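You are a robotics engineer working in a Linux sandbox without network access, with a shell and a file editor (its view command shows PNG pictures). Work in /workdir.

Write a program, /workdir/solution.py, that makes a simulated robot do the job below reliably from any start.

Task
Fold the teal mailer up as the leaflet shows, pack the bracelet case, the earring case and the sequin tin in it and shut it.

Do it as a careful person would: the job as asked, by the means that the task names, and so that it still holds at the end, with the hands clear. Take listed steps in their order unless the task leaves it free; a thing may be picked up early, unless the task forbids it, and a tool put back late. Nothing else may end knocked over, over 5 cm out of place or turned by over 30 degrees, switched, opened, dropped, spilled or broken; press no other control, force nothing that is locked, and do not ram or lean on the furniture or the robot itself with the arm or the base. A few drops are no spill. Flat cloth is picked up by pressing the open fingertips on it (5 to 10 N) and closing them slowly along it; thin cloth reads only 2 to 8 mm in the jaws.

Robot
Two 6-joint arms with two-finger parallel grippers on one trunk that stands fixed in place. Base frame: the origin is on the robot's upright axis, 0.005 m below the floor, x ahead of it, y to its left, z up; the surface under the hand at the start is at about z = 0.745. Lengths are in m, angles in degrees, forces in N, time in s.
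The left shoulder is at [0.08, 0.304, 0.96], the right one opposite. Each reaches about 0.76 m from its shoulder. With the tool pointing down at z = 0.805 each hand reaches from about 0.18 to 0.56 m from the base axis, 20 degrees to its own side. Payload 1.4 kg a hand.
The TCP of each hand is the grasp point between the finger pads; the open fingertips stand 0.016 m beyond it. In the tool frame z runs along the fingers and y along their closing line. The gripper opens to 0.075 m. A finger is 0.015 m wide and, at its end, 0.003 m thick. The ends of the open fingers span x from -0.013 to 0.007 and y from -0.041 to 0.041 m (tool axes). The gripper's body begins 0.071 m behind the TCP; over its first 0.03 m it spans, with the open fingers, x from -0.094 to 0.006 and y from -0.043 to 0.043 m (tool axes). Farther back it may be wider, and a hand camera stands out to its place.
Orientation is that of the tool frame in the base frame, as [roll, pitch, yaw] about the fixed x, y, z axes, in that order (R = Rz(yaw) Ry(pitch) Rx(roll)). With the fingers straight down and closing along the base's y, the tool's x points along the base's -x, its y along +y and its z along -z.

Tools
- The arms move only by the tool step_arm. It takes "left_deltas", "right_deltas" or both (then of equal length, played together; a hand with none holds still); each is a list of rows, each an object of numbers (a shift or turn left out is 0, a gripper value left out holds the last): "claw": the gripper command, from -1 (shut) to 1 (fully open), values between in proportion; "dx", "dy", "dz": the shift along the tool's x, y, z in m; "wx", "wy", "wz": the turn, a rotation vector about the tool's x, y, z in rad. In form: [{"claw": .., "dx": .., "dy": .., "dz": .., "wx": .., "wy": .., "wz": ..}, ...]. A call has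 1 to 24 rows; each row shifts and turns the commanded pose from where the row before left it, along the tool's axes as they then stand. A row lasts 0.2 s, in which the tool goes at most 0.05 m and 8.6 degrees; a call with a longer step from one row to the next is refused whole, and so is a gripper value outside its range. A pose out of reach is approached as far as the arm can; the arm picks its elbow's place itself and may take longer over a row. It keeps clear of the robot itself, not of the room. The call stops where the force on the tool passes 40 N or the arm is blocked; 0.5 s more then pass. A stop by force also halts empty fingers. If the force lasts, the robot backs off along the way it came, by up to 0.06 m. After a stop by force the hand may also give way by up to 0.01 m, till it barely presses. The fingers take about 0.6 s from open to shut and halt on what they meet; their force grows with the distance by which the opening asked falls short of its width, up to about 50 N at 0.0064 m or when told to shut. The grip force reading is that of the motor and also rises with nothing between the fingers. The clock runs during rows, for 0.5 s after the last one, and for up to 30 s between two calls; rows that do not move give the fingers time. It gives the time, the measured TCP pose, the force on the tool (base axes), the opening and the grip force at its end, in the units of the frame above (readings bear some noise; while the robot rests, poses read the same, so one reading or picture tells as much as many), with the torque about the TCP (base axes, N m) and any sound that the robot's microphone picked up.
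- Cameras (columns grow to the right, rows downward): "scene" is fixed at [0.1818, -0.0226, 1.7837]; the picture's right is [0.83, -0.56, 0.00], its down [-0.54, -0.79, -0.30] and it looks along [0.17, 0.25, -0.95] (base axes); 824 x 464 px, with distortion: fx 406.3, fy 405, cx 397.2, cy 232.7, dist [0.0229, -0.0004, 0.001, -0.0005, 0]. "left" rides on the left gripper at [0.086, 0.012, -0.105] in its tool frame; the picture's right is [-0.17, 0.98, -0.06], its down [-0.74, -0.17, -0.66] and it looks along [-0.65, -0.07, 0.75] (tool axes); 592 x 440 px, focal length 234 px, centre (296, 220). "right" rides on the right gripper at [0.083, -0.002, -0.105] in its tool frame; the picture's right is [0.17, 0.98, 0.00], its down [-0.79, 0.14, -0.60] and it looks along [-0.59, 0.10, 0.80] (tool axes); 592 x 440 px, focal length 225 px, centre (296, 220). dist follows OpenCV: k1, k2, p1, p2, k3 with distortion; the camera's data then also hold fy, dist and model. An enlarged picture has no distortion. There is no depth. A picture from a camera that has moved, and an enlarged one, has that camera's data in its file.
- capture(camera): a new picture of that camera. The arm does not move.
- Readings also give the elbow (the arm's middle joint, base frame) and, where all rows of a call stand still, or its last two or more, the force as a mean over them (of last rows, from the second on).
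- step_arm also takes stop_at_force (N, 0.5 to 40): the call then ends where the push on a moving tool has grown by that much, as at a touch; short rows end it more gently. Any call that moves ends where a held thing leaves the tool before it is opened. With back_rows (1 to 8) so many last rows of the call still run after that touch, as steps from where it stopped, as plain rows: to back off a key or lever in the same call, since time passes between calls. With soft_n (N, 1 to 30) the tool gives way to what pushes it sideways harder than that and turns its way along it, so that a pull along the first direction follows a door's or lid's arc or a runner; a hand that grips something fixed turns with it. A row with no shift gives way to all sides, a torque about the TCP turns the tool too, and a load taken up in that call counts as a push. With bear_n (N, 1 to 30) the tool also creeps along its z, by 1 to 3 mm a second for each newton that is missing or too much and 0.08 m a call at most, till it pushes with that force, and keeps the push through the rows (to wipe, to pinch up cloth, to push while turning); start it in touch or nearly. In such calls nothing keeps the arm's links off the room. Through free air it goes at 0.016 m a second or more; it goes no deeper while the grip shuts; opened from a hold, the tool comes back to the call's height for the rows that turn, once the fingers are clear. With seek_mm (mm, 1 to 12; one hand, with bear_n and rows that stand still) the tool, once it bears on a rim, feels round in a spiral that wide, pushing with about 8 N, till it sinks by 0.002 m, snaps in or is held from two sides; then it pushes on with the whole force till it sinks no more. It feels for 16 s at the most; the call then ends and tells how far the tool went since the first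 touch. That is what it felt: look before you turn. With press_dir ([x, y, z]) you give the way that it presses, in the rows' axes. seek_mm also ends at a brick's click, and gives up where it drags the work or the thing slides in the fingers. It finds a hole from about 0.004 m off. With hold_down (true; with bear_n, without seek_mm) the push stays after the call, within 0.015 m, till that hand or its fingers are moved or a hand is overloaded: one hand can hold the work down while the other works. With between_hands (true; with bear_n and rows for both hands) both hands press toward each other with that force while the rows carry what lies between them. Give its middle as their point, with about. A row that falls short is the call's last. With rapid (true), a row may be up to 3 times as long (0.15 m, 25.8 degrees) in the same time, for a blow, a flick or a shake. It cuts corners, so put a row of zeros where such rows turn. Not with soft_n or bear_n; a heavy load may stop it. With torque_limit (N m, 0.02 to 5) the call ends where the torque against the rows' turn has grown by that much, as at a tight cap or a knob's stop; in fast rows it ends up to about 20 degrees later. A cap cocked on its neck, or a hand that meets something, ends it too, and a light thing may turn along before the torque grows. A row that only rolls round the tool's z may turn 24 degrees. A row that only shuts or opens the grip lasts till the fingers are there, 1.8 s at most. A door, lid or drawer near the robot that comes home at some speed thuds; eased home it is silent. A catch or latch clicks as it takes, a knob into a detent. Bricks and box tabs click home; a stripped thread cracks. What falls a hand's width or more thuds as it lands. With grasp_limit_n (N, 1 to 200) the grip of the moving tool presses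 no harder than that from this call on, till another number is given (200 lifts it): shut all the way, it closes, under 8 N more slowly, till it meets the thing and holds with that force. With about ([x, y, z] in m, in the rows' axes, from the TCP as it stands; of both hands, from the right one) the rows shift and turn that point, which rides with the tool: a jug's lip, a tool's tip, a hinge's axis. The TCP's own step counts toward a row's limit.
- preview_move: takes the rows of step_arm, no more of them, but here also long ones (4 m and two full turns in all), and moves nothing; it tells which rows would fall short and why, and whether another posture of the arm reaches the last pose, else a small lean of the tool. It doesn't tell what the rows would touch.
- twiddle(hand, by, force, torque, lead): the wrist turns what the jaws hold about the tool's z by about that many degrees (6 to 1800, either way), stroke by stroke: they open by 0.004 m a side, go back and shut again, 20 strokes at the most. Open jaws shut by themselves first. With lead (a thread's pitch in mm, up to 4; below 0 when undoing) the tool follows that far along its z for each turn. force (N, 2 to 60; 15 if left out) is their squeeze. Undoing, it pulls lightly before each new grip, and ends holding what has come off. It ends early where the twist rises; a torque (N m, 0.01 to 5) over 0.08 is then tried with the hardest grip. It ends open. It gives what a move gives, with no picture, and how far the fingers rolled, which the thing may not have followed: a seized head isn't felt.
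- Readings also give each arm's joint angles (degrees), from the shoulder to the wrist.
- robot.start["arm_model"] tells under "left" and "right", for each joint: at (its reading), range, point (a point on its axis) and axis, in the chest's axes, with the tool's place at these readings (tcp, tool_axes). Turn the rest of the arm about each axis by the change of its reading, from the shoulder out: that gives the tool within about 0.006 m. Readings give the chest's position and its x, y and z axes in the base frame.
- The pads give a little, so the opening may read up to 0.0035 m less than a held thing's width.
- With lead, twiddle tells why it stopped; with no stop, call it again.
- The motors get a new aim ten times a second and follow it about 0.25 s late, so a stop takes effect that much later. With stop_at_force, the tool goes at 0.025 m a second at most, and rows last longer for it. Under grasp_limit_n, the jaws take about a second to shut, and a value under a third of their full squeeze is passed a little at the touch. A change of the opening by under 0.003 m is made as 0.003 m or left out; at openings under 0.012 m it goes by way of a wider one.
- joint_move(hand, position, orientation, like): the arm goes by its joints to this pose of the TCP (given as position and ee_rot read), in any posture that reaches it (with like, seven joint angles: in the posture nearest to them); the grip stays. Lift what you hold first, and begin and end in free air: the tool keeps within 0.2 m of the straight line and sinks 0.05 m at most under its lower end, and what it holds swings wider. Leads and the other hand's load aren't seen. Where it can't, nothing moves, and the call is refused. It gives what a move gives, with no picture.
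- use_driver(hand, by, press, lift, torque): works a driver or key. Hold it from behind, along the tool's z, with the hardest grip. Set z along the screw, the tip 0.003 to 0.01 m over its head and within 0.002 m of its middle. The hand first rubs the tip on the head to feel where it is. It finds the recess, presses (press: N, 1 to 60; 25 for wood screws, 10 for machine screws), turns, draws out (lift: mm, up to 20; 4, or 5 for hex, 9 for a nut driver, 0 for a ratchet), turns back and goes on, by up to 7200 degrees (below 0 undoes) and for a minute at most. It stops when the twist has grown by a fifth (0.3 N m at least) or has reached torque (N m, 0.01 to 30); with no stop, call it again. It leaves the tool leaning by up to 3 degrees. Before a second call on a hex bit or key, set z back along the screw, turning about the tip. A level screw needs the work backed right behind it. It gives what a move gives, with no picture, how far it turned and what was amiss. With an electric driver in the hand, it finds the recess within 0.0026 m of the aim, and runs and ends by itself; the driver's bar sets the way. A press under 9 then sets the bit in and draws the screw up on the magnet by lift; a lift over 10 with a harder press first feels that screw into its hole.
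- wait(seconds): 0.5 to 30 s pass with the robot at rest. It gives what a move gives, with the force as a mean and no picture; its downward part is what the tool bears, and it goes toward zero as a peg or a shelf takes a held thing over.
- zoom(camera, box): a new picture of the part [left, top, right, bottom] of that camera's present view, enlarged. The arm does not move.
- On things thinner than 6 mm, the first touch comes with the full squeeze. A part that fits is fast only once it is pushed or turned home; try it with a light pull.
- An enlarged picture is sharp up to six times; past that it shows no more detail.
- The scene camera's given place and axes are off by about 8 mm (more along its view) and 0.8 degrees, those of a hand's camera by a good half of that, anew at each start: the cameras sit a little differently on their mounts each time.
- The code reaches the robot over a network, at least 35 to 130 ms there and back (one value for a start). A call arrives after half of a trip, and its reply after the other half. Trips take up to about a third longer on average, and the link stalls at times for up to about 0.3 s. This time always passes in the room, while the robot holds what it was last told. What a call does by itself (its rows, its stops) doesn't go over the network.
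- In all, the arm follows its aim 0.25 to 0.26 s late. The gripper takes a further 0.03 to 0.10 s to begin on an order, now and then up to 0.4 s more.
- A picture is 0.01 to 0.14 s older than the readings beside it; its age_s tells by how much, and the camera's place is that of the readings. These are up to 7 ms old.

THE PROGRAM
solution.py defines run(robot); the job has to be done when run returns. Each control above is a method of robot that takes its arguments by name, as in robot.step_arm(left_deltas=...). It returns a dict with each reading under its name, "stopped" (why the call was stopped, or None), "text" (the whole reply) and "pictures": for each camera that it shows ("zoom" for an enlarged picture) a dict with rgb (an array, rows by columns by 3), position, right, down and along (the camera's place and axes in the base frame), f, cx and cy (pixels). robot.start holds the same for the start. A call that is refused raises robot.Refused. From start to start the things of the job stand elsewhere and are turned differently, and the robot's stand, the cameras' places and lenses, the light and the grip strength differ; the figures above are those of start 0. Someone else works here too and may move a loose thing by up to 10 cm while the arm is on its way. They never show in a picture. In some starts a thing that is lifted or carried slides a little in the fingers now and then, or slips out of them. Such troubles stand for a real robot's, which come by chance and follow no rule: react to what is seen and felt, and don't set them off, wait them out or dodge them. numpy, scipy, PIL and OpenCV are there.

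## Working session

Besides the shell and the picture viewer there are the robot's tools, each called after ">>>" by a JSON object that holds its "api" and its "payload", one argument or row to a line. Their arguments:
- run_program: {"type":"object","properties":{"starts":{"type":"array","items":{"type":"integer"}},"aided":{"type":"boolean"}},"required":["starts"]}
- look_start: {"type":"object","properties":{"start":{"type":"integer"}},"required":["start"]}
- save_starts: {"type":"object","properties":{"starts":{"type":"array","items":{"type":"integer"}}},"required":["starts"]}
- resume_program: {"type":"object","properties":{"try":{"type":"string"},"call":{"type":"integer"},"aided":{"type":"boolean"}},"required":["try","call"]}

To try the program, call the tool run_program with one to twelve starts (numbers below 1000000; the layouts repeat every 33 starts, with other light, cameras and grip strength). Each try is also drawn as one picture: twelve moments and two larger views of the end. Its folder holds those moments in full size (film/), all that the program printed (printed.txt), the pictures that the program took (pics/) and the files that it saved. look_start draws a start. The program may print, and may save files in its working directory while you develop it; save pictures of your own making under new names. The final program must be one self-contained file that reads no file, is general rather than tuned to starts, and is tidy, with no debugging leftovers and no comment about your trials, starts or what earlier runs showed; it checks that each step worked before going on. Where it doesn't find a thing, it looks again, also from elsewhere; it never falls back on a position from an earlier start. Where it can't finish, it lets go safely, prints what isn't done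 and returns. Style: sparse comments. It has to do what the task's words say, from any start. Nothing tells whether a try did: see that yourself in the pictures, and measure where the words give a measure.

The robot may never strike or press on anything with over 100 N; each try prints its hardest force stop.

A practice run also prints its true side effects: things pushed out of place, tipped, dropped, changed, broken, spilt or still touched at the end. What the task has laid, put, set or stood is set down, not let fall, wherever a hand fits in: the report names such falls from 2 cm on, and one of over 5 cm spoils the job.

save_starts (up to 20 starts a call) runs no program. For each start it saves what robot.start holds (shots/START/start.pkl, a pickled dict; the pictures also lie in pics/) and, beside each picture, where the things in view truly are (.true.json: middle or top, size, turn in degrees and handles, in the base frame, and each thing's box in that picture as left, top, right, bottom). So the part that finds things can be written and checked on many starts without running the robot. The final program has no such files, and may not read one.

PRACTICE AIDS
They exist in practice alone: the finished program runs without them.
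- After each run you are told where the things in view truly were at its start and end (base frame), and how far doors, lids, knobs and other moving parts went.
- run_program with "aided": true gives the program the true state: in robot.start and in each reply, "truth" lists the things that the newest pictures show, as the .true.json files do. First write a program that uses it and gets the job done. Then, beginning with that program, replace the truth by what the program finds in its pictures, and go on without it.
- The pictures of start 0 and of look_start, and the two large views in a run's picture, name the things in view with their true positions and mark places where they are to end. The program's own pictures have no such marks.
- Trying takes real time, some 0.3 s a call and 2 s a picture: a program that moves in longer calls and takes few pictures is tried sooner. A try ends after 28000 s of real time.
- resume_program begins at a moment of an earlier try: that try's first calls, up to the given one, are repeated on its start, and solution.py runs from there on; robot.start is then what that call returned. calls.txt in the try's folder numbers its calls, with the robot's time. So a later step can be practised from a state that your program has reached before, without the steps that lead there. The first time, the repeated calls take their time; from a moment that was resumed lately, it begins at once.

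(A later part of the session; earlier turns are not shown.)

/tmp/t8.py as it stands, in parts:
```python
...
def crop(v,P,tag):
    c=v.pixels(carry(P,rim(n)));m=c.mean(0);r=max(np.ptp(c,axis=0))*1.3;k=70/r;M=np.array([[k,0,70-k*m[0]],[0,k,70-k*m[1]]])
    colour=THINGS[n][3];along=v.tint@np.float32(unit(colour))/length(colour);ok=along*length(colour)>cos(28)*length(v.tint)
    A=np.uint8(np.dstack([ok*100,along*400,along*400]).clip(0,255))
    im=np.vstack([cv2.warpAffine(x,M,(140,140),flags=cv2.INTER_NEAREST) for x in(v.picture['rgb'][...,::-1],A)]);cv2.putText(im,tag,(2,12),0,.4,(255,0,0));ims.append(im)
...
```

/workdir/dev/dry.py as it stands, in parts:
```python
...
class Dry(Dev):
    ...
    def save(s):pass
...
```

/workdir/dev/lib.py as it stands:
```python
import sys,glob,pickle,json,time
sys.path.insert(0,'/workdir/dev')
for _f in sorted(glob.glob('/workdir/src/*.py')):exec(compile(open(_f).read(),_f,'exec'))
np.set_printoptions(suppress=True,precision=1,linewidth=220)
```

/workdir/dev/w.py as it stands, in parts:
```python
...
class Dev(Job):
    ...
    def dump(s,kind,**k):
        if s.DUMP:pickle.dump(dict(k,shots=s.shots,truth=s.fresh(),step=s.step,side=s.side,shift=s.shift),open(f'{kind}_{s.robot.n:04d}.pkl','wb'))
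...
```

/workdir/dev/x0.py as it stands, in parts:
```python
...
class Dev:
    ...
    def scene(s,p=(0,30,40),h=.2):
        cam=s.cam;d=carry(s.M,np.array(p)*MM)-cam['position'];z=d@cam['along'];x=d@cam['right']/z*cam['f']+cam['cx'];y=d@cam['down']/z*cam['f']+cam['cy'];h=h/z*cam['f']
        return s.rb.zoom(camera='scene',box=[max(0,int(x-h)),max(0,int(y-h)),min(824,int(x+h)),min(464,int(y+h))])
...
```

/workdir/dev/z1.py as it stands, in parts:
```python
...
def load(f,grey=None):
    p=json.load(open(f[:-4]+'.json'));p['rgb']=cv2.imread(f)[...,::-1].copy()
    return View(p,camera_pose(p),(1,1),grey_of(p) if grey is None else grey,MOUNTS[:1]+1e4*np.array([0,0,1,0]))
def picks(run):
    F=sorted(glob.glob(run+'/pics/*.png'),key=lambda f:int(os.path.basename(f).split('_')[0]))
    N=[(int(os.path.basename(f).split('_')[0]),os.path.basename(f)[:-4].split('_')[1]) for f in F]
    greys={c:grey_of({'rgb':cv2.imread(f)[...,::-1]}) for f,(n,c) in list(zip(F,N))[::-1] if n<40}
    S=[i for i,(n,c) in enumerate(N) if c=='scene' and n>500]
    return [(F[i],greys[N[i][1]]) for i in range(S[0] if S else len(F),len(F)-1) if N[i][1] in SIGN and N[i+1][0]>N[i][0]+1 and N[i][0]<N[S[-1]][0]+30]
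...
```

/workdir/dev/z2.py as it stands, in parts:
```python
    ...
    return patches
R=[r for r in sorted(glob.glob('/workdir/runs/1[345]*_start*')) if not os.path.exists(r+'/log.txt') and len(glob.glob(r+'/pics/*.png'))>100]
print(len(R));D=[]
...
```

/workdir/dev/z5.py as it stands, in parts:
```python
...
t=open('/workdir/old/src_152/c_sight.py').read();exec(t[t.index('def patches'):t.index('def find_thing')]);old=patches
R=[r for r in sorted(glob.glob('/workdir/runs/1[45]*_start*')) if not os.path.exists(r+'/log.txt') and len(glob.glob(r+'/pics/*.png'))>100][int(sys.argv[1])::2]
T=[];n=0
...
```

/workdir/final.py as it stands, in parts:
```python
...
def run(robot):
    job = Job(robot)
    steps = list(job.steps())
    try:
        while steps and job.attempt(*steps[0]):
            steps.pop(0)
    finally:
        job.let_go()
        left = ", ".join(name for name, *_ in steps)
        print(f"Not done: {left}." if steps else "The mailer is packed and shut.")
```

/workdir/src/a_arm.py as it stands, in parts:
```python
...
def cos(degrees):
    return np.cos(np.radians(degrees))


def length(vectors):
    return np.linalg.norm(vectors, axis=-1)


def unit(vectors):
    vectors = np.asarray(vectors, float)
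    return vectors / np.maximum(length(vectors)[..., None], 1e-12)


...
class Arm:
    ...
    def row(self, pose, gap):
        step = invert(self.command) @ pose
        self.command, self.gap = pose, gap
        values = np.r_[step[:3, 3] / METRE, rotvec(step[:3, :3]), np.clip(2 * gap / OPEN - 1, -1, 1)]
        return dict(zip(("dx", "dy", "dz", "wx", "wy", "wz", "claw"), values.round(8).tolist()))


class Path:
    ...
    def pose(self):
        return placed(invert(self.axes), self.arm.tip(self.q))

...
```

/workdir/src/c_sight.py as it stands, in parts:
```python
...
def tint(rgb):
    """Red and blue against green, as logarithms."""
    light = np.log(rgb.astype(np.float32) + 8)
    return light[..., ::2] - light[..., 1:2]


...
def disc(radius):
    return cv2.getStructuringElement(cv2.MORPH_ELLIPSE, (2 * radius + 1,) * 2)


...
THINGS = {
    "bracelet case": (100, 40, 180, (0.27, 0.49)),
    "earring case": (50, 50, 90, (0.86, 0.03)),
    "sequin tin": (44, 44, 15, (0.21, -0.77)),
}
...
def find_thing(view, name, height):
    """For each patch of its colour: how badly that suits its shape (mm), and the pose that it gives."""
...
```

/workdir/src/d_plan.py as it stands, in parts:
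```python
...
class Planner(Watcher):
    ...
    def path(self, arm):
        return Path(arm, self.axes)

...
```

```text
truly, at the end (base frame, m): teal mailer middle [0.383, 0.092, 0.735], turned -85.0 degrees; order board middle [0.422, -0.151, 0.738], turned -89.0 degrees; teal mailer right wall top middle [0.39, -0.003, 0.798], turned to 89.7 degrees (shut 90.0, open 0.0); teal mailer right front ear middle [0.356, -0.005, 0.765], turned to 89.5 degrees (shut 90.0, open 0.0); teal mailer right outer wall middle [0.39, -0.006, 0.766], turned to 89.6 degrees (shut 90.0, open 0.0); teal mailer right inner wall middle [0.39, 0.001, 0.767], turned to 89.7 degrees (shut 90.0, open 0.0); teal mailer right lid wing middle [0.39, 0.007, 0.772], turned to 94.2 degrees (shut 90.0, open 0.0); teal mailer left wall top middle [0.375, 0.187, 0.798], turned to 89.6 degrees (shut 90.0, open 0.0); teal mailer left front ear middle [0.341, 0.184, 0.765], turned to 89.5 degrees (shut 90.0, open 0.0); teal mailer left outer wall middle [0.375, 0.19, 0.766], turned to 89.6 degrees (shut 90.0, open 0.0)
truly, parts that move: teal mailer right back ear turns from 90 (shut) to 0 (open) degrees: 0 at the start, -57.8 to 155.6 on the way, 89.5 at the end; teal mailer right inner wall turns from 90 (shut) to 0 (open) degrees: 0 at the start, -3 to 111.1 on the way, 89.7 at the end; teal mailer right lid wing turns from 90 (shut) to 0 (open) degrees: 0 at the start, 0 to 172 on the way, 94.2 at the end; teal mailer right wall top turns from 90 (shut) to 0 (open) degrees: 0 at the start, -0.7 to 103.5 on the way, 89.7 at the end; teal mailer front wall turns from 90 (shut) to 0 (open) degrees: 0 at the start, 0 to 151.6 on the way, 89.2 at the end; teal mailer right outer wall turns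 from 90 (shut) to 0 (open) degrees: 0 at the start, 0 to 90.4 on the way, 89.6 at the end; teal mailer back wall turns from 90 (shut) to 0 (open) degrees: -0 at the start, -0.4 to 155 on the way, 91.2 at the end; teal mailer right front ear turns from 90 (shut) to 0 (open) degrees: -0 at the start, -38.6 to 155.8 on the way, 89.5 at the end
The mailer is packed and shut.

start 416: the program ran to its end; ended at 1465 s after 802 calls; force stops 0; side effects: none; picture: runs/156_start416/film.png
truly, at the start (base frame, m): teal mailer middle [0.462, 0.245, 0.741], turned -101.0 degrees; bracelet case middle [0.347, -0.081, 0.757], turned 102.0 degrees; teal mailer inside top [0.466, 0.245, 0.743], turned -101.0 degrees; earring case middle [0.437, -0.071, 0.757], turned -99.0 degrees; sequin tin middle [0.544, -0.061, 0.757], turned -10.0 degrees; teal mailer front wall middle [0.371, 0.263, 0.741], turned to 0.0 degrees (shut 90.0, open 0.0); order board middle [0.426, -0.067, 0.744], turned 100.0 degrees; teal mailer left front ear middle [0.396, 0.383, 0.741], turned to -0.0 degrees (shut 90.0, open 0.0); teal mailer left outer wall middle [0.488, 0.373, 0.741], turned to 0.0 degrees (shut 90.0, open 0.0); teal mailer right inner wall middle [0.424, 0.05, 0.741], turned to 0.0 degrees (shut 90.0, open 0.0); teal mailer right front ear middle [0.349, 0.143, 0.741], turned to -0.0 degrees (shut 90.0, open 0.0); teal mailer left wall top middle [0.495, 0.407, 0.741], turned to 0.0 degrees (shut 90.0, open 0.0); teal mailer back wall middle [0.554, 0.227, 0.741], turned to -0.0 degrees (shut 90.0, open 0.0); teal mailer left inner wall middle [0.501, 0.441, 0.741], turned to 0.0 degrees (shut 90.0, open 0.0); teal mailer right outer wall middle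 [0.437, 0.118, 0.741], turned to 0.0 degrees (shut 90.0, open 0.0); teal mailer right wall top middle [0.43, 0.084, 0.741], turned to 0.0 degrees (shut 90.0, open 0.0)
truly, at the end (base frame, m): teal mailer middle [0.36, 0.138, 0.741], turned -71.0 degrees; order board middle [0.416, -0.061, 0.744], turned 101.0 degrees; teal mailer left wall top middle [0.328, 0.227, 0.804], turned to 89.8 degrees (shut 90.0, open 0.0); teal mailer left outer wall middle [0.327, 0.231, 0.773], turned to 89.6 degrees (shut 90.0, open 0.0); teal mailer left lid wing middle [0.332, 0.218, 0.778], turned to 93.7 degrees (shut 90.0, open 0.0); teal mailer left front ear middle [0.296, 0.216, 0.772], turned to 89.5 degrees (shut 90.0, open 0.0); teal mailer right front ear middle [0.359, 0.037, 0.772], turned to 89.5 degrees (shut 90.0, open 0.0); teal mailer right wall top middle [0.392, 0.048, 0.804], turned to 93.5 degrees (shut 90.0, open 0.0); teal mailer right outer wall middle [0.393, 0.045, 0.773], turned to 89.6 degrees (shut 90.0, open 0.0); teal mailer right inner wall middle [0.39, 0.051, 0.773], turned to 85.8 degrees (shut 90.0, open 0.0); teal mailer right lid wing middle [0.389, 0.057, 0.778], turned to 93.2 degrees (shut 90.0, open 0.0)
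truly, parts that move: teal mailer front wall turns from 90 (shut) to 0 (open) degrees: 0 at the start, 0 to 156 on the way, 89.2 at the end; teal mailer left front ear turns from 90 (shut) to 0 (open) degrees: -0 at the start, -53.8 to 150.6 on the way, 89.5 at the end; teal mailer left outer wall turns from 90 (shut) to 0 (open) degrees: 0 at the start, -0.1 to 90.4 on the way, 89.6 at the end; teal mailer right inner wall turns from 90 (shut) to 0 (open) degrees: 0 at the start, -4.2 to 110.3 on the way, 85.8 at the end; teal mailer right front ear turns from 90 (shut) to 0 (open) degrees: -0 at the start, -53.8 to 152.7 on the way, 89.5 at the end; teal mailer left wall top turns from 90 (shut) to 0 (open) degrees: 0 at the start, -0.7 to 102 on the way, 89.8 at the end; teal mailer back wall turns from 90 (shut) to 0 (open) degrees: -0 at the start, -0.1 to 160.9 on the way, 91.2 at the end; teal mailer left inner wall turns from 90 (shut) to 0 (open) degrees: 0 at the start, 0 to 104.5 on the way, 89.6 at the end
While trying to pack the sequin tin: stopped in row 2 (left hand): the held thing left the tool; the commanded pose is now the measured one.
The mailer is packed and shut.

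start 417: the program ran to its end; ended at 1537 s after 837 calls; force stops 0; side effects: none; picture: runs/156_start417/film.png
truly, at the start (base frame, m): teal mailer middle [0.422, 0.095, 0.734], turned -71.0 degrees; bracelet case middle [0.437, -0.15, 0.751], turned -18.0 degrees; teal mailer inside top [0.426, 0.096, 0.736], turned -71.0 degrees; earring case middle [0.534, -0.124, 0.751], turned -117.0 degrees; sequin tin middle [0.621, -0.108, 0.751], turned -27.0 degrees; teal mailer left front ear middle [0.296, 0.182, 0.734], turned to 0.0 degrees (shut 90.0, open 0.0); teal mailer front wall middle [0.334, 0.065, 0.734], turned to 0.0 degrees (shut 90.0, open 0.0); teal mailer left outer wall middle [0.381, 0.218, 0.734], turned to 0.0 degrees (shut 90.0, open 0.0); teal mailer left wall top middle [0.369, 0.251, 0.734], turned to 0.0 degrees (shut 90.0, open 0.0); teal mailer left inner wall middle [0.359, 0.283, 0.734], turned to 0.0 degrees (shut 90.0, open 0.0); teal mailer left back ear middle [0.47, 0.24, 0.734], turned to 0.0 degrees (shut 90.0, open 0.0); teal mailer right front ear middle [0.374, -0.051, 0.734], turned to -0.0 degrees (shut 90.0, open 0.0); teal mailer back wall middle [0.51, 0.124, 0.734], turned to -0.0 degrees (shut 90.0, open 0.0); teal mailer right outer wall middle [0.463, -0.029, 0.734], turned to 0.0 degrees (shut 90.0, open 0.0); teal mailer right inner wall middle [0.485, -0.094, 0.734], turned to -0.0 degrees (shut 90.0, open 0.0); teal mailer right wall top middle [0.474, -0.062, 0.734], turned to -0.0 degrees (shut 90.0, open 0.0)
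truly, at the end (base frame, m): polishing cloth middle [0.434, 0.756, 0.75], its own corners [[0.47, 0.841, 0.733], [0.418, 0.839, 0.74], [0.429, 0.66, 0.733], [0.517, 0.759, 0.746]], 29% lying open; order board middle [0.506, -0.14, 0.737], turned 100.0 degrees; teal mailer right wall top middle [0.416, 0.013, 0.797], turned to 93.6 degrees (shut 90.0, open 0.0); teal mailer right front ear middle [0.382, 0.007, 0.765], turned to 89.5 degrees (shut 90.0, open 0.0); teal mailer right outer wall middle [0.417, 0.01, 0.766], turned to 89.6 degrees (shut 90.0, open 0.0); teal mailer right inner wall middle [0.416, 0.017, 0.766], turned to 85.8 degrees (shut 90.0, open 0.0); teal mailer right lid wing middle [0.415, 0.022, 0.771], turned to 93.3 degrees (shut 90.0, open 0.0); teal mailer left wall top middle [0.386, 0.201, 0.797], turned to 89.8 degrees (shut 90.0, open 0.0); teal mailer left outer wall middle [0.386, 0.204, 0.766], turned to 89.6 degrees (shut 90.0, open 0.0); teal mailer left front ear middle [0.352, 0.195, 0.765], turned to 89.5 degrees (shut 90.0, open 0.0); teal mailer left inner wall middle [0.387, 0.197, 0.766], turned to 89.5 degrees (shut 90.0, open 0.0); teal mailer left lid wing middle [0.388, 0.191, 0.771], turned to 93.9 degrees (shut 90.0, open 0.0); teal mailer front wall middle [0.34, 0.097, 0.765], turned to 89.2 degrees (shut 90.0, open 0.0); teal mailer tuck flap middle [0.343, 0.098, 0.764], turned to 88.6 degrees (shut 90.0, open 0.0)
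truly, parts that move: teal mailer left front ear turns from 90 (shut) to 0 (open) degrees: 0 at the start, -61.9 to 154.1 on the way, 89.5 at the end; teal mailer front wall turns from 90 (shut) to 0 (open) degrees: 0 at the start, 0 to 158.7 on the way, 89.2 at the end; teal mailer left outer wall turns from 90 (shut) to 0 (open) degrees: 0 at the start, -0.1 to 90.4 on the way, 89.6 at the end; teal mailer left wall top turns from 90 (shut) to 0 (open) degrees: 0 at the start, -0.9 to 106.7 on the way, 89.8 at the end; teal mailer left inner wall turns from 90 (shut) to 0 (open) degrees: 0 at the start, -5.1 to 107 on the way, 89.5 at the end; teal mailer left back ear turns from 90 (shut) to 0 (open) degrees: 0 at the start, -56.6 to 154.7 on the way, 89.6 at the end; teal mailer right front ear turns from 90 (shut) to 0 (open) degrees: -0 at the start, -61.9 to 152.2 on the way, 89.5 at the end; teal mailer back wall turns from 90 (shut) to 0 (open) degrees: -0 at the start, -0 to 154.7 on the way, 91.2 at the end
The mailer is packed and shut.

start 418: the program ran to its end; ended at 1413 s after 766 calls; force stops 0; side effects: none; picture: runs/156_start418/film.png
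truly, at the start (base frame, m): teal mailer middle [0.428, 0.252, 0.741], turned -101.0 degrees; bracelet case middle [0.55, -0.058, 0.757], turned 6.0 degrees; teal mailer inside top [0.432, 0.252, 0.743], turned -101.0 degrees; earring case middle [0.449, -0.055, 0.757], turned 164.0 degrees; sequin tin middle [0.362, -0.089, 0.757], turned 165.0 degrees; teal mailer right inner wall middle [0.392, 0.057, 0.741], turned to 0.0 degrees (shut 90.0, open 0.0); order board middle [0.484, -0.077, 0.744], turned -92.0 degrees; teal mailer front wall middle [0.337, 0.269, 0.741], turned to 0.0 degrees (shut 90.0, open 0.0); teal mailer right wall top middle [0.398, 0.09, 0.741], turned to 0.0 degrees (shut 90.0, open 0.0); teal mailer right front ear middle [0.316, 0.149, 0.741], turned to -0.0 degrees (shut 90.0, open 0.0); teal mailer right outer wall middle [0.404, 0.125, 0.741], turned to 0.0 degrees (shut 90.0, open 0.0); teal mailer left front ear middle [0.36, 0.39, 0.741], turned to -0.0 degrees (shut 90.0, open 0.0); teal mailer left outer wall middle [0.452, 0.38, 0.741], turned to 0.0 degrees (shut 90.0, open 0.0); teal mailer right back ear middle [0.496, 0.115, 0.741], turned to 0.0 degrees (shut 90.0, open 0.0); teal mailer back wall middle [0.52, 0.235, 0.741], turned to -0.0 degrees (shut 90.0, open 0.0); teal mailer left wall top middle [0.458, 0.415, 0.741], turned to 0.0 degrees (shut 90.0, open 0.0)
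truly, at the end (base frame, m): teal mailer middle [0.389, 0.134, 0.741], turned -78.0 degrees; order board middle [0.484, -0.078, 0.744], turned -92.0 degrees; teal mailer left wall top middle [0.37, 0.228, 0.804], turned to 90.0 degrees (shut 90.0, open 0.0); teal mailer left outer wall middle [0.369, 0.231, 0.773], turned to 89.6 degrees (shut 90.0, open 0.0); teal mailer left front ear middle [0.336, 0.221, 0.772], turned to 89.5 degrees (shut 90.0, open 0.0); teal mailer right wall top middle [0.409, 0.041, 0.804], turned to 93.4 degrees (shut 90.0, open 0.0); teal mailer right front ear middle [0.375, 0.034, 0.772], turned to 89.5 degrees (shut 90.0, open 0.0); teal mailer left lid wing middle [0.372, 0.219, 0.779], turned to 92.7 degrees (shut 90.0, open 0.0); teal mailer right outer wall middle [0.409, 0.038, 0.773], turned to 89.6 degrees (shut 90.0, open 0.0); teal mailer right inner wall middle [0.408, 0.045, 0.773], turned to 85.9 degrees (shut 90.0, open 0.0); teal mailer right lid wing middle [0.407, 0.051, 0.779], turned to 93.4 degrees (shut 90.0, open 0.0)
truly, parts that move: teal mailer right inner wall turns from 90 (shut) to 0 (open) degrees: 0 at the start, -2.2 to 111 on the way, 85.9 at the end; teal mailer front wall turns from 90 (shut) to 0 (open) degrees: 0 at the start, 0 to 153.5 on the way, 89.2 at the end; teal mailer right wall top turns from 90 (shut) to 0 (open) degrees: 0 at the start, -0.8 to 94.9 on the way, 93.4 at the end; teal mailer right front ear turns from 90 (shut) to 0 (open) degrees: -0 at the start, -45.8 to 152.3 on the way, 89.5 at the end; teal mailer right outer wall turns from 90 (shut) to 0 (open) degrees: 0 at the start, 0 to 90.4 on the way, 89.6 at the end; teal mailer left front ear turns from 90 (shut) to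 0 (open) degrees: -0 at the start, -45.8 to 150.3 on the way, 89.5 at the end; teal mailer left outer wall turns from 90 (shut) to 0 (open) degrees: 0 at the start, -0.1 to 90.4 on the way, 89.6 at the end; teal mailer right back ear turns from 90 (shut) to 0 (open) degrees: 0 at the start, -70.7 to 157.1 on the way, 89.5 at the end
The mailer is packed and shut.

start 419: the program ran to its end; ended at 1482 s after 800 calls; force stops 0; side effects: none; picture: runs/156_start419/film.png
truly, at the start (base frame, m): teal mailer middle [0.469, 0.121, 0.746], turned -75.0 degrees; bracelet case middle [0.538, -0.29, 0.762], turned -44.0 degrees; teal mailer inside top [0.473, 0.122, 0.747], turned -75.0 degrees; earring case middle [0.416, -0.265, 0.762], turned 103.0 degrees; sequin tin middle [0.33, -0.278, 0.762], turned -166.0 degrees; teal mailer front wall middle [0.379, 0.098, 0.746], turned to 0.0 degrees (shut 90.0, open 0.0); teal mailer right front ear middle [0.411, -0.021, 0.746], turned to -0.0 degrees (shut 90.0, open 0.0); teal mailer left front ear middle [0.349, 0.216, 0.746], turned to -0.0 degrees (shut 90.0, open 0.0); order board middle [0.459, -0.277, 0.749], turned -100.0 degrees; teal mailer right outer wall middle [0.501, -0.005, 0.746], turned to 0.0 degrees (shut 90.0, open 0.0); teal mailer right wall top middle [0.51, -0.039, 0.746], turned to 0.0 degrees (shut 90.0, open 0.0); teal mailer left outer wall middle [0.436, 0.247, 0.746], turned to 0.0 degrees (shut 90.0, open 0.0); teal mailer right inner wall middle [0.519, -0.072, 0.746], turned to 0.0 degrees (shut 90.0, open 0.0); teal mailer left wall top middle [0.427, 0.281, 0.746], turned to 0.0 degrees (shut 90.0, open 0.0); teal mailer back wall middle [0.559,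 0.144, 0.746], turned to -0.0 degrees (shut 90.0, open 0.0); teal mailer left inner wall middle [0.419, 0.314, 0.746], turned to 0.0 degrees (shut 90.0, open 0.0)
truly, at the end (base frame, m): teal mailer middle [0.369, 0.138, 0.746], turned -98.0 degrees; order board middle [0.459, -0.277, 0.749], turned -100.0 degrees; teal mailer left wall top middle [0.383, 0.232, 0.809], turned to 90.1 degrees (shut 90.0, open 0.0); teal mailer left front ear middle [0.348, 0.237, 0.776], turned to 89.5 degrees (shut 90.0, open 0.0); teal mailer left outer wall middle [0.383, 0.235, 0.778], turned to 89.6 degrees (shut 90.0, open 0.0); teal mailer left inner wall middle [0.382, 0.228, 0.778], turned to 89.2 degrees (shut 90.0, open 0.0); teal mailer left lid wing middle [0.381, 0.222, 0.783], turned to 93.9 degrees (shut 90.0, open 0.0)
truly, parts that move: teal mailer front wall turns from 90 (shut) to 0 (open) degrees: 0 at the start, 0 to 153.7 on the way, 89.2 at the end; teal mailer right front ear turns from 90 (shut) to 0 (open) degrees: -0 at the start, -45 to 154.4 on the way, 89.5 at the end; teal mailer left front ear turns from 90 (shut) to 0 (open) degrees: -0 at the start, -45 to 157.4 on the way, 89.5 at the end; teal mailer right outer wall turns from 90 (shut) to 0 (open) degrees: 0 at the start, -0.1 to 90.4 on the way, 89.6 at the end; teal mailer right wall top turns from 90 (shut) to 0 (open) degrees: 0 at the start, -1.1 to 101.1 on the way, 90.9 at the end; teal mailer left outer wall turns from 90 (shut) to 0 (open) degrees: 0 at the start, -0.1 to 90.4 on the way, 89.6 at the end; teal mailer right inner wall turns from 90 (shut) to 0 (open) degrees: 0 at the start, 0 to 111.1 on the way, 88.4 at the end; teal mailer left wall top turns from 90 (shut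) to 0 (open) degrees: 0 at the start, -0.9 to 107.5 on the way, 90.1 at the end
The mailer is packed and shut.

start 420: the program ran to its end; ended at 1478 s after 797 calls; force stops 0; side effects: none; picture: runs/156_start420/film.png
truly, at the start (base frame, m): teal mailer middle [0.458, 0.162, 0.741], turned -68.0 degrees; bracelet case middle [0.414, -0.104, 0.757], turned -35.0 degrees; teal mailer inside top [0.461, 0.164, 0.742], turned -68.0 degrees; earring case middle [0.509, -0.188, 0.757], turned -138.0 degrees; sequin tin middle [0.556, -0.234, 0.757], turned -35.0 degrees; teal mailer front wall middle [0.372, 0.127, 0.741], turned to 0.0 degrees (shut 90.0, open 0.0); teal mailer left front ear middle [0.326, 0.24, 0.741], turned to -0.0 degrees (shut 90.0, open 0.0); teal mailer left outer wall middle [0.408, 0.282, 0.741], turned to 0.0 degrees (shut 90.0, open 0.0); teal mailer left wall top middle [0.395, 0.314, 0.741], turned to 0.0 degrees (shut 90.0, open 0.0); teal mailer right front ear middle [0.42, 0.014, 0.741], turned to -0.0 degrees (shut 90.0, open 0.0); teal mailer left inner wall middle [0.382, 0.346, 0.741], turned to 0.0 degrees (shut 90.0, open 0.0); order board middle [0.485, -0.16, 0.744], turned 58.0 degrees; teal mailer right outer wall middle [0.507, 0.042, 0.741], turned to 0.0 degrees (shut 90.0, open 0.0); teal mailer left back ear middle [0.496, 0.31, 0.741], turned to 0.0 degrees (shut 90.0, open 0.0); teal mailer back wall middle [0.544, 0.197, 0.741], turned to -0.0 degrees (shut 90.0, open 0.0); teal mailer right wall top middle [0.52, 0.01, 0.741], turned to 0.0 degrees (shut 90.0, open 0.0)
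truly, at the end (base frame, m): teal mailer middle [0.409, 0.09, 0.741], turned -76.0 degrees; order board middle [0.485, -0.16, 0.744], turned 58.0 degrees; teal mailer left wall top middle [0.385, 0.182, 0.804], turned to 89.9 degrees (shut 90.0, open 0.0); teal mailer right front ear middle [0.399, -0.011, 0.771], turned to 89.5 degrees (shut 90.0, open 0.0); teal mailer right wall top middle [0.432, -0.002, 0.804], turned to 90.5 degrees (shut 90.0, open 0.0); teal mailer left outer wall middle [0.384, 0.185, 0.773], turned to 89.6 degrees (shut 90.0, open 0.0); teal mailer left lid wing middle [0.388, 0.173, 0.778], turned to 92.5 degrees (shut 90.0, open 0.0); teal mailer right outer wall middle [0.433, -0.006, 0.773], turned to 89.6 degrees (shut 90.0, open 0.0); teal mailer right inner wall middle [0.431, 0.001, 0.773], turned to 88.8 degrees (shut 90.0, open 0.0); teal mailer right lid wing middle [0.431, 0.005, 0.778], turned to 89.1 degrees (shut 90.0, open 0.0)
truly, parts that move: teal mailer front wall turns from 90 (shut) to 0 (open) degrees: 0 at the start, 0 to 151.2 on the way, 89.2 at the end; teal mailer left front ear turns from 90 (shut) to 0 (open) degrees: -0 at the start, -37.1 to 153.6 on the way, 89.5 at the end; teal mailer left outer wall turns from 90 (shut) to 0 (open) degrees: 0 at the start, -0.2 to 90.4 on the way, 89.6 at the end; teal mailer left wall top turns from 90 (shut) to 0 (open) degrees: 0 at the start, -1.1 to 102.3 on the way, 89.9 at the end; teal mailer right front ear turns from 90 (shut) to 0 (open) degrees: -0 at the start, -37.1 to 155.6 on the way, 89.5 at the end; teal mailer left inner wall turns from 90 (shut) to 0 (open) degrees: 0 at the start, -1.9 to 102.7 on the way, 89.5 at the end; teal mailer right outer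 wall turns from 90 (shut) to 0 (open) degrees: 0 at the start, -0.1 to 90.4 on the way, 89.6 at the end; teal mailer left back ear turns from 90 (shut) to 0 (open) degrees: 0 at the start, -73.1 to 156.1 on the way, 89.6 at the end
The mailer is packed and shut.
```

```bash
cd /workdir; cat dev/ends.py; python3 dev/ends.py 156; for s in 409 416; do ls runs/156_start$s/pics | grep png | awk -F_ '$1>660 && $1<800' | tr '\n' ' ' | sed 's/.png//g'; echo; done
```

```text
"""ends.py run: last zoom and last hand picture of each try -> dev/a.png"""
import sys,glob;from PIL import Image,ImageDraw
D=sorted(glob.glob(f'/workdir/runs/{sys.argv[1]}_*'));w,h=400,300
M=Image.new('RGB',(4*w,-(-len(D)//4)*h))
for i,d in enumerate(D):
    im=Image.open(sorted(glob.glob(d+'/pics/*_zoom.png'),key=lambda f:int(f.split('/')[-1].split('_')[0]))[-1]).convert('RGB');W,H=im.size
    im=im.crop((W/2-H*.6,H*.05,W/2+H*.6,H*.95)).resize((w,h)).point(lambda v:255*(v/255)**.75);ImageDraw.Draw(im).text((3,3),d.split('/')[-1],fill='yellow');M.paste(im,(i%4*w,i//4*h))
M.save('/workdir/dev/a.png')
665_right 666_zoom 673_right 674_zoom 676_zoom 677_scene 678_zoom 680_left 681_zoom 688_left 689_zoom 692_right 697_right 702_zoom 703_scene 704_scene 705_zoom 707_right 712_right 717_zoom 718_scene 719_scene 720_zoom 722_right 727_right 734_right 735_zoom 742_right 743_zoom 745_zoom 747_left 748_zoom 755_left 756_zoom 762_right 763_left 764_zoom 777_right 778_zoom 790_right 794_zoom 797_left 798_zoom 
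662_left 669_left 670_zoom 678_left 679_zoom 681_zoom 682_scene 683_zoom 686_left 691_left 702_zoom 703_scene 704_scene 705_zoom 708_left 713_left 720_left 721_zoom 729_left 730_zoom 732_zoom 734_left 735_zoom 743_left 744_zoom 748_right 749_left 750_zoom 765_right 766_zoom 778_right 782_zoom 785_left 786_right 787_zoom 
```

View /workdir/dev/a.png

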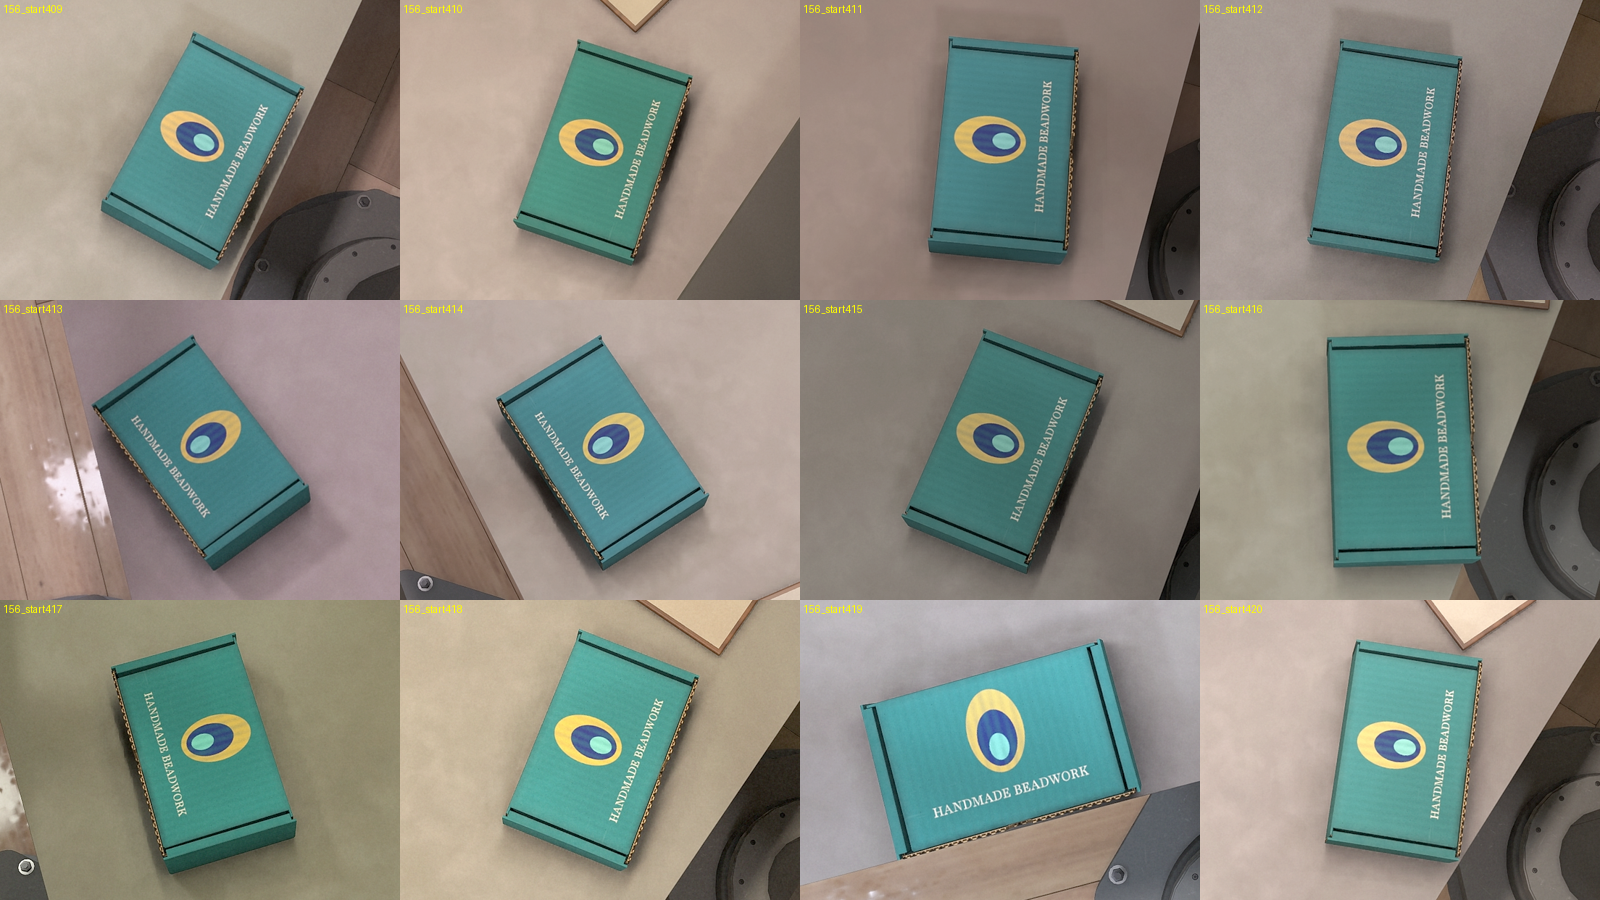

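```bash
cd /workdir && cat > dev/inside.py <<'P'
import sys,glob;from PIL import Image,ImageDraw
D=sorted(glob.glob(f'/workdir/runs/{sys.argv[1]}_*'));w,h=330,240;I=[]
for d in D:
    F=sorted(glob.glob(d+'/pics/*.png'),key=lambda f:int(f.split('/')[-1].split('_')[0]))
    i=max(i for i,f in enumerate(F) if f.endswith('scene.png') and F[i+1:i+2] and F[i+1].endswith('zoom.png'))
    j=next(j for j in range(i+2,len(F)) if F[j].endswith('zoom.png') and F[j-1].endswith('zoom.png'));I.append(F[j])
I+=['/workdir/runs/%s_start%s/pics/%s.png'%(sys.argv[1],*a.split('/')) for a in sys.argv[2:]]
M=Image.new('RGB',(5*w,-(-len(I)//5)*h))
for i,f in enumerate(I):
    im=Image.open(f).convert('RGB');W,H=im.size
    im=im.crop((W/2-H*.68,0,W/2+H*.68,H)).resize((w,h)).point(lambda v:255*(v/255)**.75);ImageDraw.Draw(im).text((3,3),f[23:],fill='yellow');M.paste(im,(i%5*w,i//5*h))
M.save('/workdir/dev/a.png')
P
python3 dev/inside.py 156 409/692_right 409/697_right 409/712_right 409/727_right 416/683_zoom 416/691_left 416/705_zoom 416/713_left
```

```text
(no output)
```

View /workdir/dev/a.png

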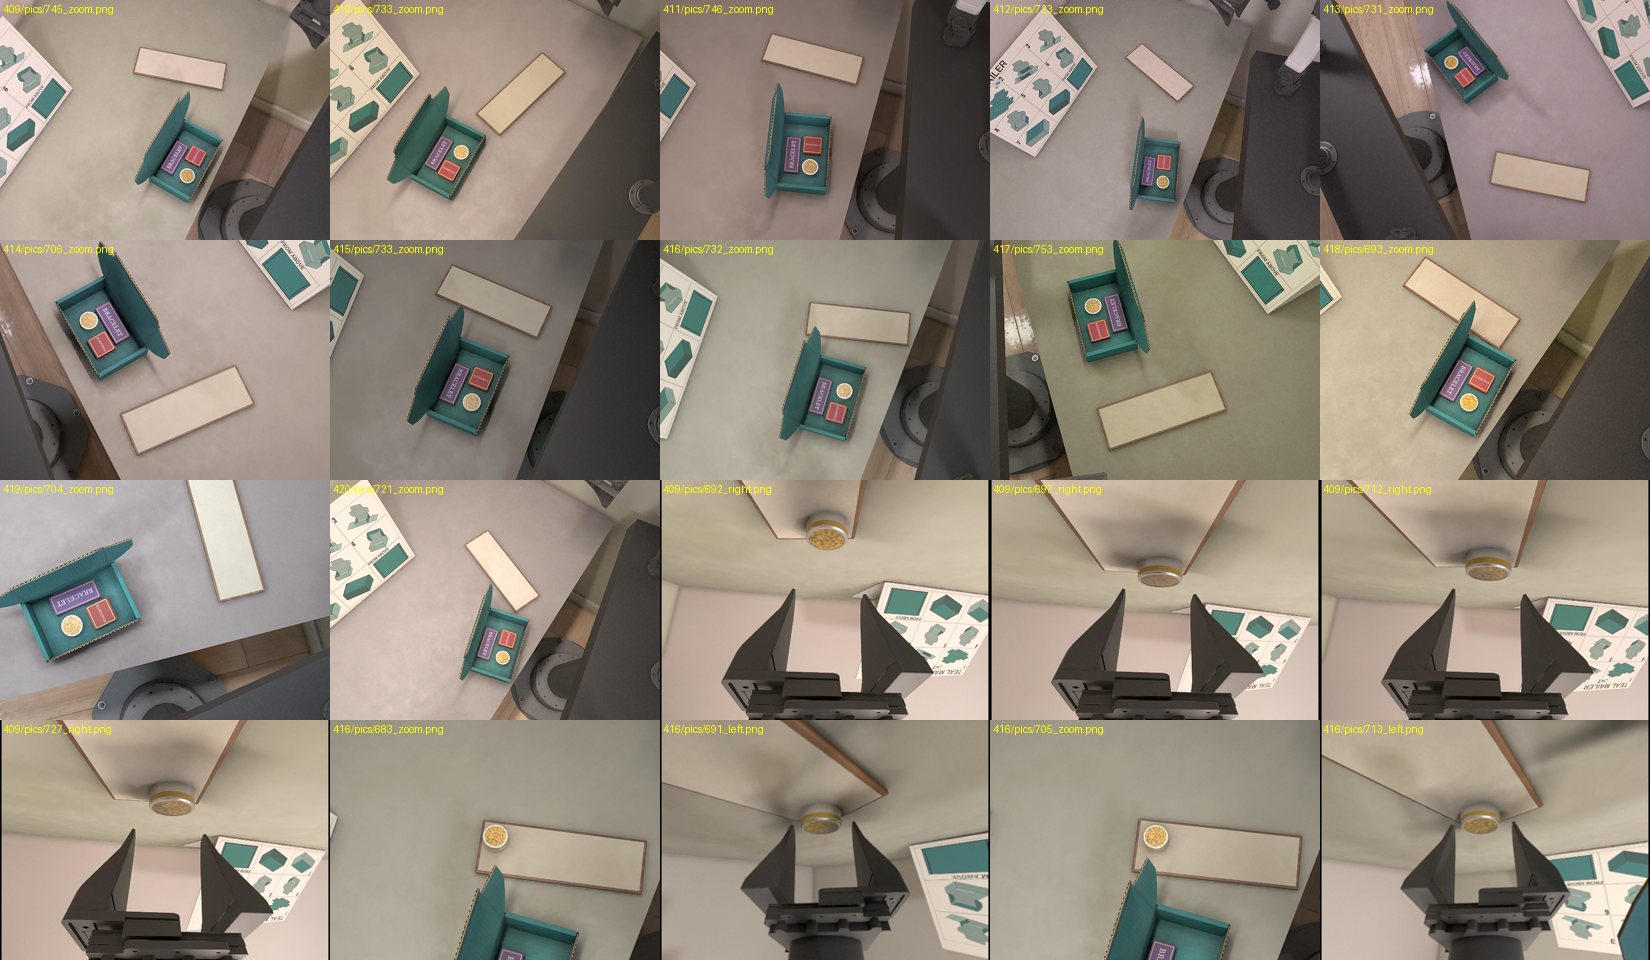

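```bash
cd /workdir && cat > dev/z6.py <<'P'
exec(open('/workdir/dev/z1.py').read().split("if __name__")[0])
out=[]
for r,N in (('156_start409',('697','712','727')),('142_start343',None),('156_start416',('691',))):
    P=picks('/workdir/runs/'+r)
    for f,g in (P[-1:] if N is None else [p for p in P if os.path.basename(p[0])[:3] in N]):
        v=load(f,g);col=THINGS['sequin tin'][3];along=v.tint@np.float32(unit(col));row=[v.picture['rgb']];d=v.pose[2,3]-750;b=disc(1+int(4*v.picture['f']/d))
        print(f[14:],int(d),len(b),[(round(e,1),p[:2,3].round()) for e,p in find_thing(v,'sequin tin',750)])
        for k in (.3,.45,.68):
            m=np.uint8((along>k*length(col))&(along>cos(28)*length(v.tint)));c=cv2.morphologyEx(m,cv2.MORPH_CLOSE,b);o=cv2.morphologyEx(c,cv2.MORPH_OPEN,b);row.append(np.dstack([m*255,o*200,c*200]))
        out.append(np.hstack([r[90:220,200:400] for r in row]))
cv2.imwrite('/workdir/dev/a.png',np.vstack(out)[...,::-1].astype(np.uint8))
P
python3 dev/z6.py
```

```text
156_start409/pics/697_right.png 73 31 []
156_start409/pics/712_right.png 75 31 []
156_start409/pics/727_right.png 78 29 [(np.float64(2.5), array([695., -94.]))]
142_start343/pics/667_right.png 70 27 []
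156_start416/pics/691_left.png 80 27 [(np.float64(2.5), array([541., -47.]))]
```

View /workdir/dev/a.png

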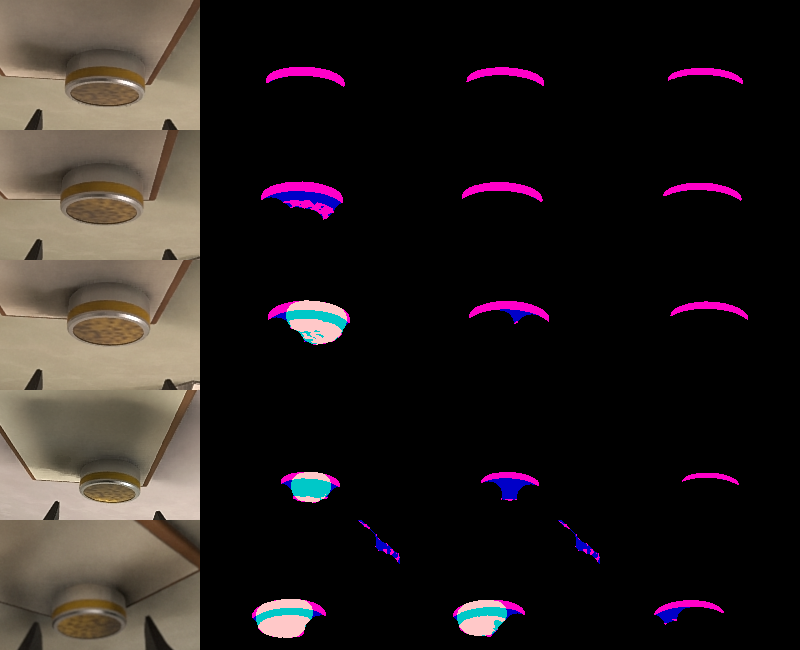

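```bash
cd /workdir && cp final.py old/final_156.py && cat > dev/z7.py <<'P'
exec(open('/workdir/dev/z1.py').read().split("if __name__")[0])
cur=patches
def make(k,hue):
    def patches(view, name, distance):
        *_, period, colour = THINGS[name]
        along = view.tint @ np.float32(unit(colour));b=disc(1 + int(4 * view.picture["f"] / max(distance,120)))
        mask=(along > k * length(colour)) & (along > cos(hue) * length(view.tint))
        mask = cv2.morphologyEx(cv2.morphologyEx(np.uint8(mask), cv2.MORPH_CLOSE, b), cv2.MORPH_OPEN, b)
        yield from sorted(cv2.findContours(mask, cv2.RETR_EXTERNAL, cv2.CHAIN_APPROX_NONE)[0], key=len)[-20:]
    return patches
R=[r for r in sorted(glob.glob('/workdir/runs/1[345]*_start*')) if not os.path.exists(r+'/log.txt') and len(glob.glob(r+'/pics/*.png'))>100]
K=[(.2,45),(.3,45),(.3,36),(.3,28),(.45,28),(.68,28)];D=[]
num=lambda f:int(os.path.basename(f).split('_')[0])
for r in R:
    t=open(r+'/printed.txt').read()
    if 'Not done' in t and 'pack the earring' in t.split('Not done')[1]:continue
    n=t.count('to pack the sequin tin');P=picks(r);S=sorted(num(f) for f in glob.glob(r+'/pics/*scene.png') if P and num(f)<num(P[-1][0]))
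    for f,g in P:
        if num(f)<S[-1-2*n]:continue
        v=load(f,g);aim=v.pose[:3,3]+v.pose[:3,2]*min((758-v.pose[2,3])/v.pose[2,2],200);row=[]
        for patches in [cur]+[make(*k) for k in K]:
            F=[(e,p) for e,p in find_thing(v,'sequin tin',750) if length(p[:2,3]-aim[:2])<130]
            row.append(min(F,key=lambda x:x[0]) if F else (99,None))
        D.append((f,row))
pickle.dump(D,open('/tmp/z7.pkl','wb'))
E=np.array([[e for e,p in row] for f,row in D]);print(len(D),(E<4.5).sum(0),np.median(E,0))
for c in ([0],[3,4,5,6],[4,5,6],[3,5,6],[2,4,5,6],[1,4,5,6],[1,3,5,6],[1,2,3,4,5,6]):m=E[:,c].min(1);print(c,(m<4.5).sum(),(m<2.2).sum())
for f,row in D:
    if row[0][0]>2.2:print(f[14:].replace('/pics','').replace('_start',' '),np.array([e for e,p in row]))
P
python3 dev/z7.py
```

```text
184 [172 171 173 173 172 167 155] [0.9 1.4 1.1 1.1 1.  1.1 1.6]
[0] 172 170
[3, 4, 5, 6] 174 171
[4, 5, 6] 173 170
[3, 5, 6] 174 171
[2, 4, 5, 6] 174 171
[1, 4, 5, 6] 177 176
[1, 3, 5, 6] 177 176
[1, 2, 3, 4, 5, 6] 177 176
142 343/652_right.png [99.   1.5 99.  99.  99.  99.  99. ]
142 343/667_right.png [99.  2. 99. 99. 99. 99. 99.]
143 354/597_right.png [99.   1.9  1.5  1.5 99.  99.  99. ]
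143 354/600_right.png [99 99 99 99 99 99 99]
143 354/608_right.png [99 99 99 99 99 99 99]
143 357/659_right.png [99 99 99 99 99 99 99]
143 357/683_right.png [99.   3.1 99.  99.  99.  99.  99. ]
152 405/616_right.png [99 99 99 99 99 99 99]
152 405/621_right.png [99 99 99 99 99 99 99]
152 405/714_right.png [ 4.7  5.8  4.7  4.7  4.7  4.7 99. ]
156 409/697_right.png [99 99 99 99 99 99 99]
156 409/712_right.png [99.   0.7  2.6  2.6  2.6 99.  99. ]
156 409/727_right.png [ 2.5  0.6  2.5  2.5  2.5 99.  99. ]
156 416/691_left.png [ 2.5  1.5  2.2  2.2  2.2 99.  99. ]
```

```bash
cd /workdir && cmp solution.py final.py && cmp solution.py old/final_156.py && echo same; wc -l solution.py; ls src; cat dev/build.sh; cat dev/z7.py
```

```text
same
2267 solution.py
a_arm.py
b_model.py
c_sight.py
d_plan.py
e_job.py
#!/bin/bash
cd /workdir; python3 - <<'P'
import glob,re
t=''.join(open(f).read() for f in sorted(glob.glob('src/*.py')))
t=t.replace('    def report(self, *_):\n        pass\n\n','')
t=re.sub(r' *self\.report(_grip)?\(.*\n','',t)
open('final.py','w').write(t);compile(t,'final','exec')
print(len(t.split('\n')),'lines; long:',[i for i,l in enumerate(t.split('\n'),1) if len(l)>120],'report' in t)
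names=set(re.findall(r'def (\w+)',t))|set(re.findall(r'\b[A-Z][A-Z_]{2,}\b',t))|set(re.findall(r'self\.(\w+)',t))
print('once:',[n for n in names if len(re.findall(r'\b'+n+r'\b',t))<2])
P
exec(open('/workdir/dev/z1.py').read().split("if __name__")[0])
cur=patches
def make(k,hue):
    def patches(view, name, distance):
        *_, period, colour = THINGS[name]
        along = view.tint @ np.float32(unit(colour));b=disc(1 + int(4 * view.picture["f"] / max(distance,120)))
        mask=(along > k * length(colour)) & (along > cos(hue) * length(view.tint))
        mask = cv2.morphologyEx(cv2.morphologyEx(np.uint8(mask), cv2.MORPH_CLOSE, b), cv2.MORPH_OPEN, b)
        yield from sorted(cv2.findContours(mask, cv2.RETR_EXTERNAL, cv2.CHAIN_APPROX_NONE)[0], key=len)[-20:]
    return patches
R=[r for r in sorted(glob.glob('/workdir/runs/1[345]*_start*')) if not os.path.exists(r+'/log.txt') and len(glob.glob(r+'/pics/*.png'))>100]
K=[(.2,45),(.3,45),(.3,36),(.3,28),(.45,28),(.68,28)];D=[]
num=lambda f:int(os.path.basename(f).split('_')[0])
for r in R:
    t=open(r+'/printed.txt').read()
    if 'Not done' in t and 'pack the earring' in t.split('Not done')[1]:continue
    n=t.count('to pack the sequin tin');P=picks(r);S=sorted(num(f) for f in glob.glob(r+'/pics/*scene.png') if P and num(f)<num(P[-1][0]))
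    for f,g in P:
        if num(f)<S[-1-2*n]:continue
        v=load(f,g);aim=v.pose[:3,3]+v.pose[:3,2]*min((758-v.pose[2,3])/v.pose[2,2],200);row=[]
        for patches in [cur]+[make(*k) for k in K]:
            F=[(e,p) for e,p in find_thing(v,'sequin tin',750) if length(p[:2,3]-aim[:2])<130]
            row.append(min(F,key=lambda x:x[0]) if F else (99,None))
        D.append((f,row))
pickle.dump(D,open('/tmp/z7.pkl','wb'))
E=np.array([[e for e,p in row] for f,row in D]);print(len(D),(E<4.5).sum(0),np.median(E,0))
for c in ([0],[3,4,5,6],[4,5,6],[3,5,6],[2,4,5,6],[1,4,5,6],[1,3,5,6],[1,2,3,4,5,6]):m=E[:,c].min(1);print(c,(m<4.5).sum(),(m<2.2).sum())
for f,row in D:
    if row[0][0]>2.2:print(f[14:].replace('/pics','').replace('_start',' '),np.array([e for e,p in row]))
```

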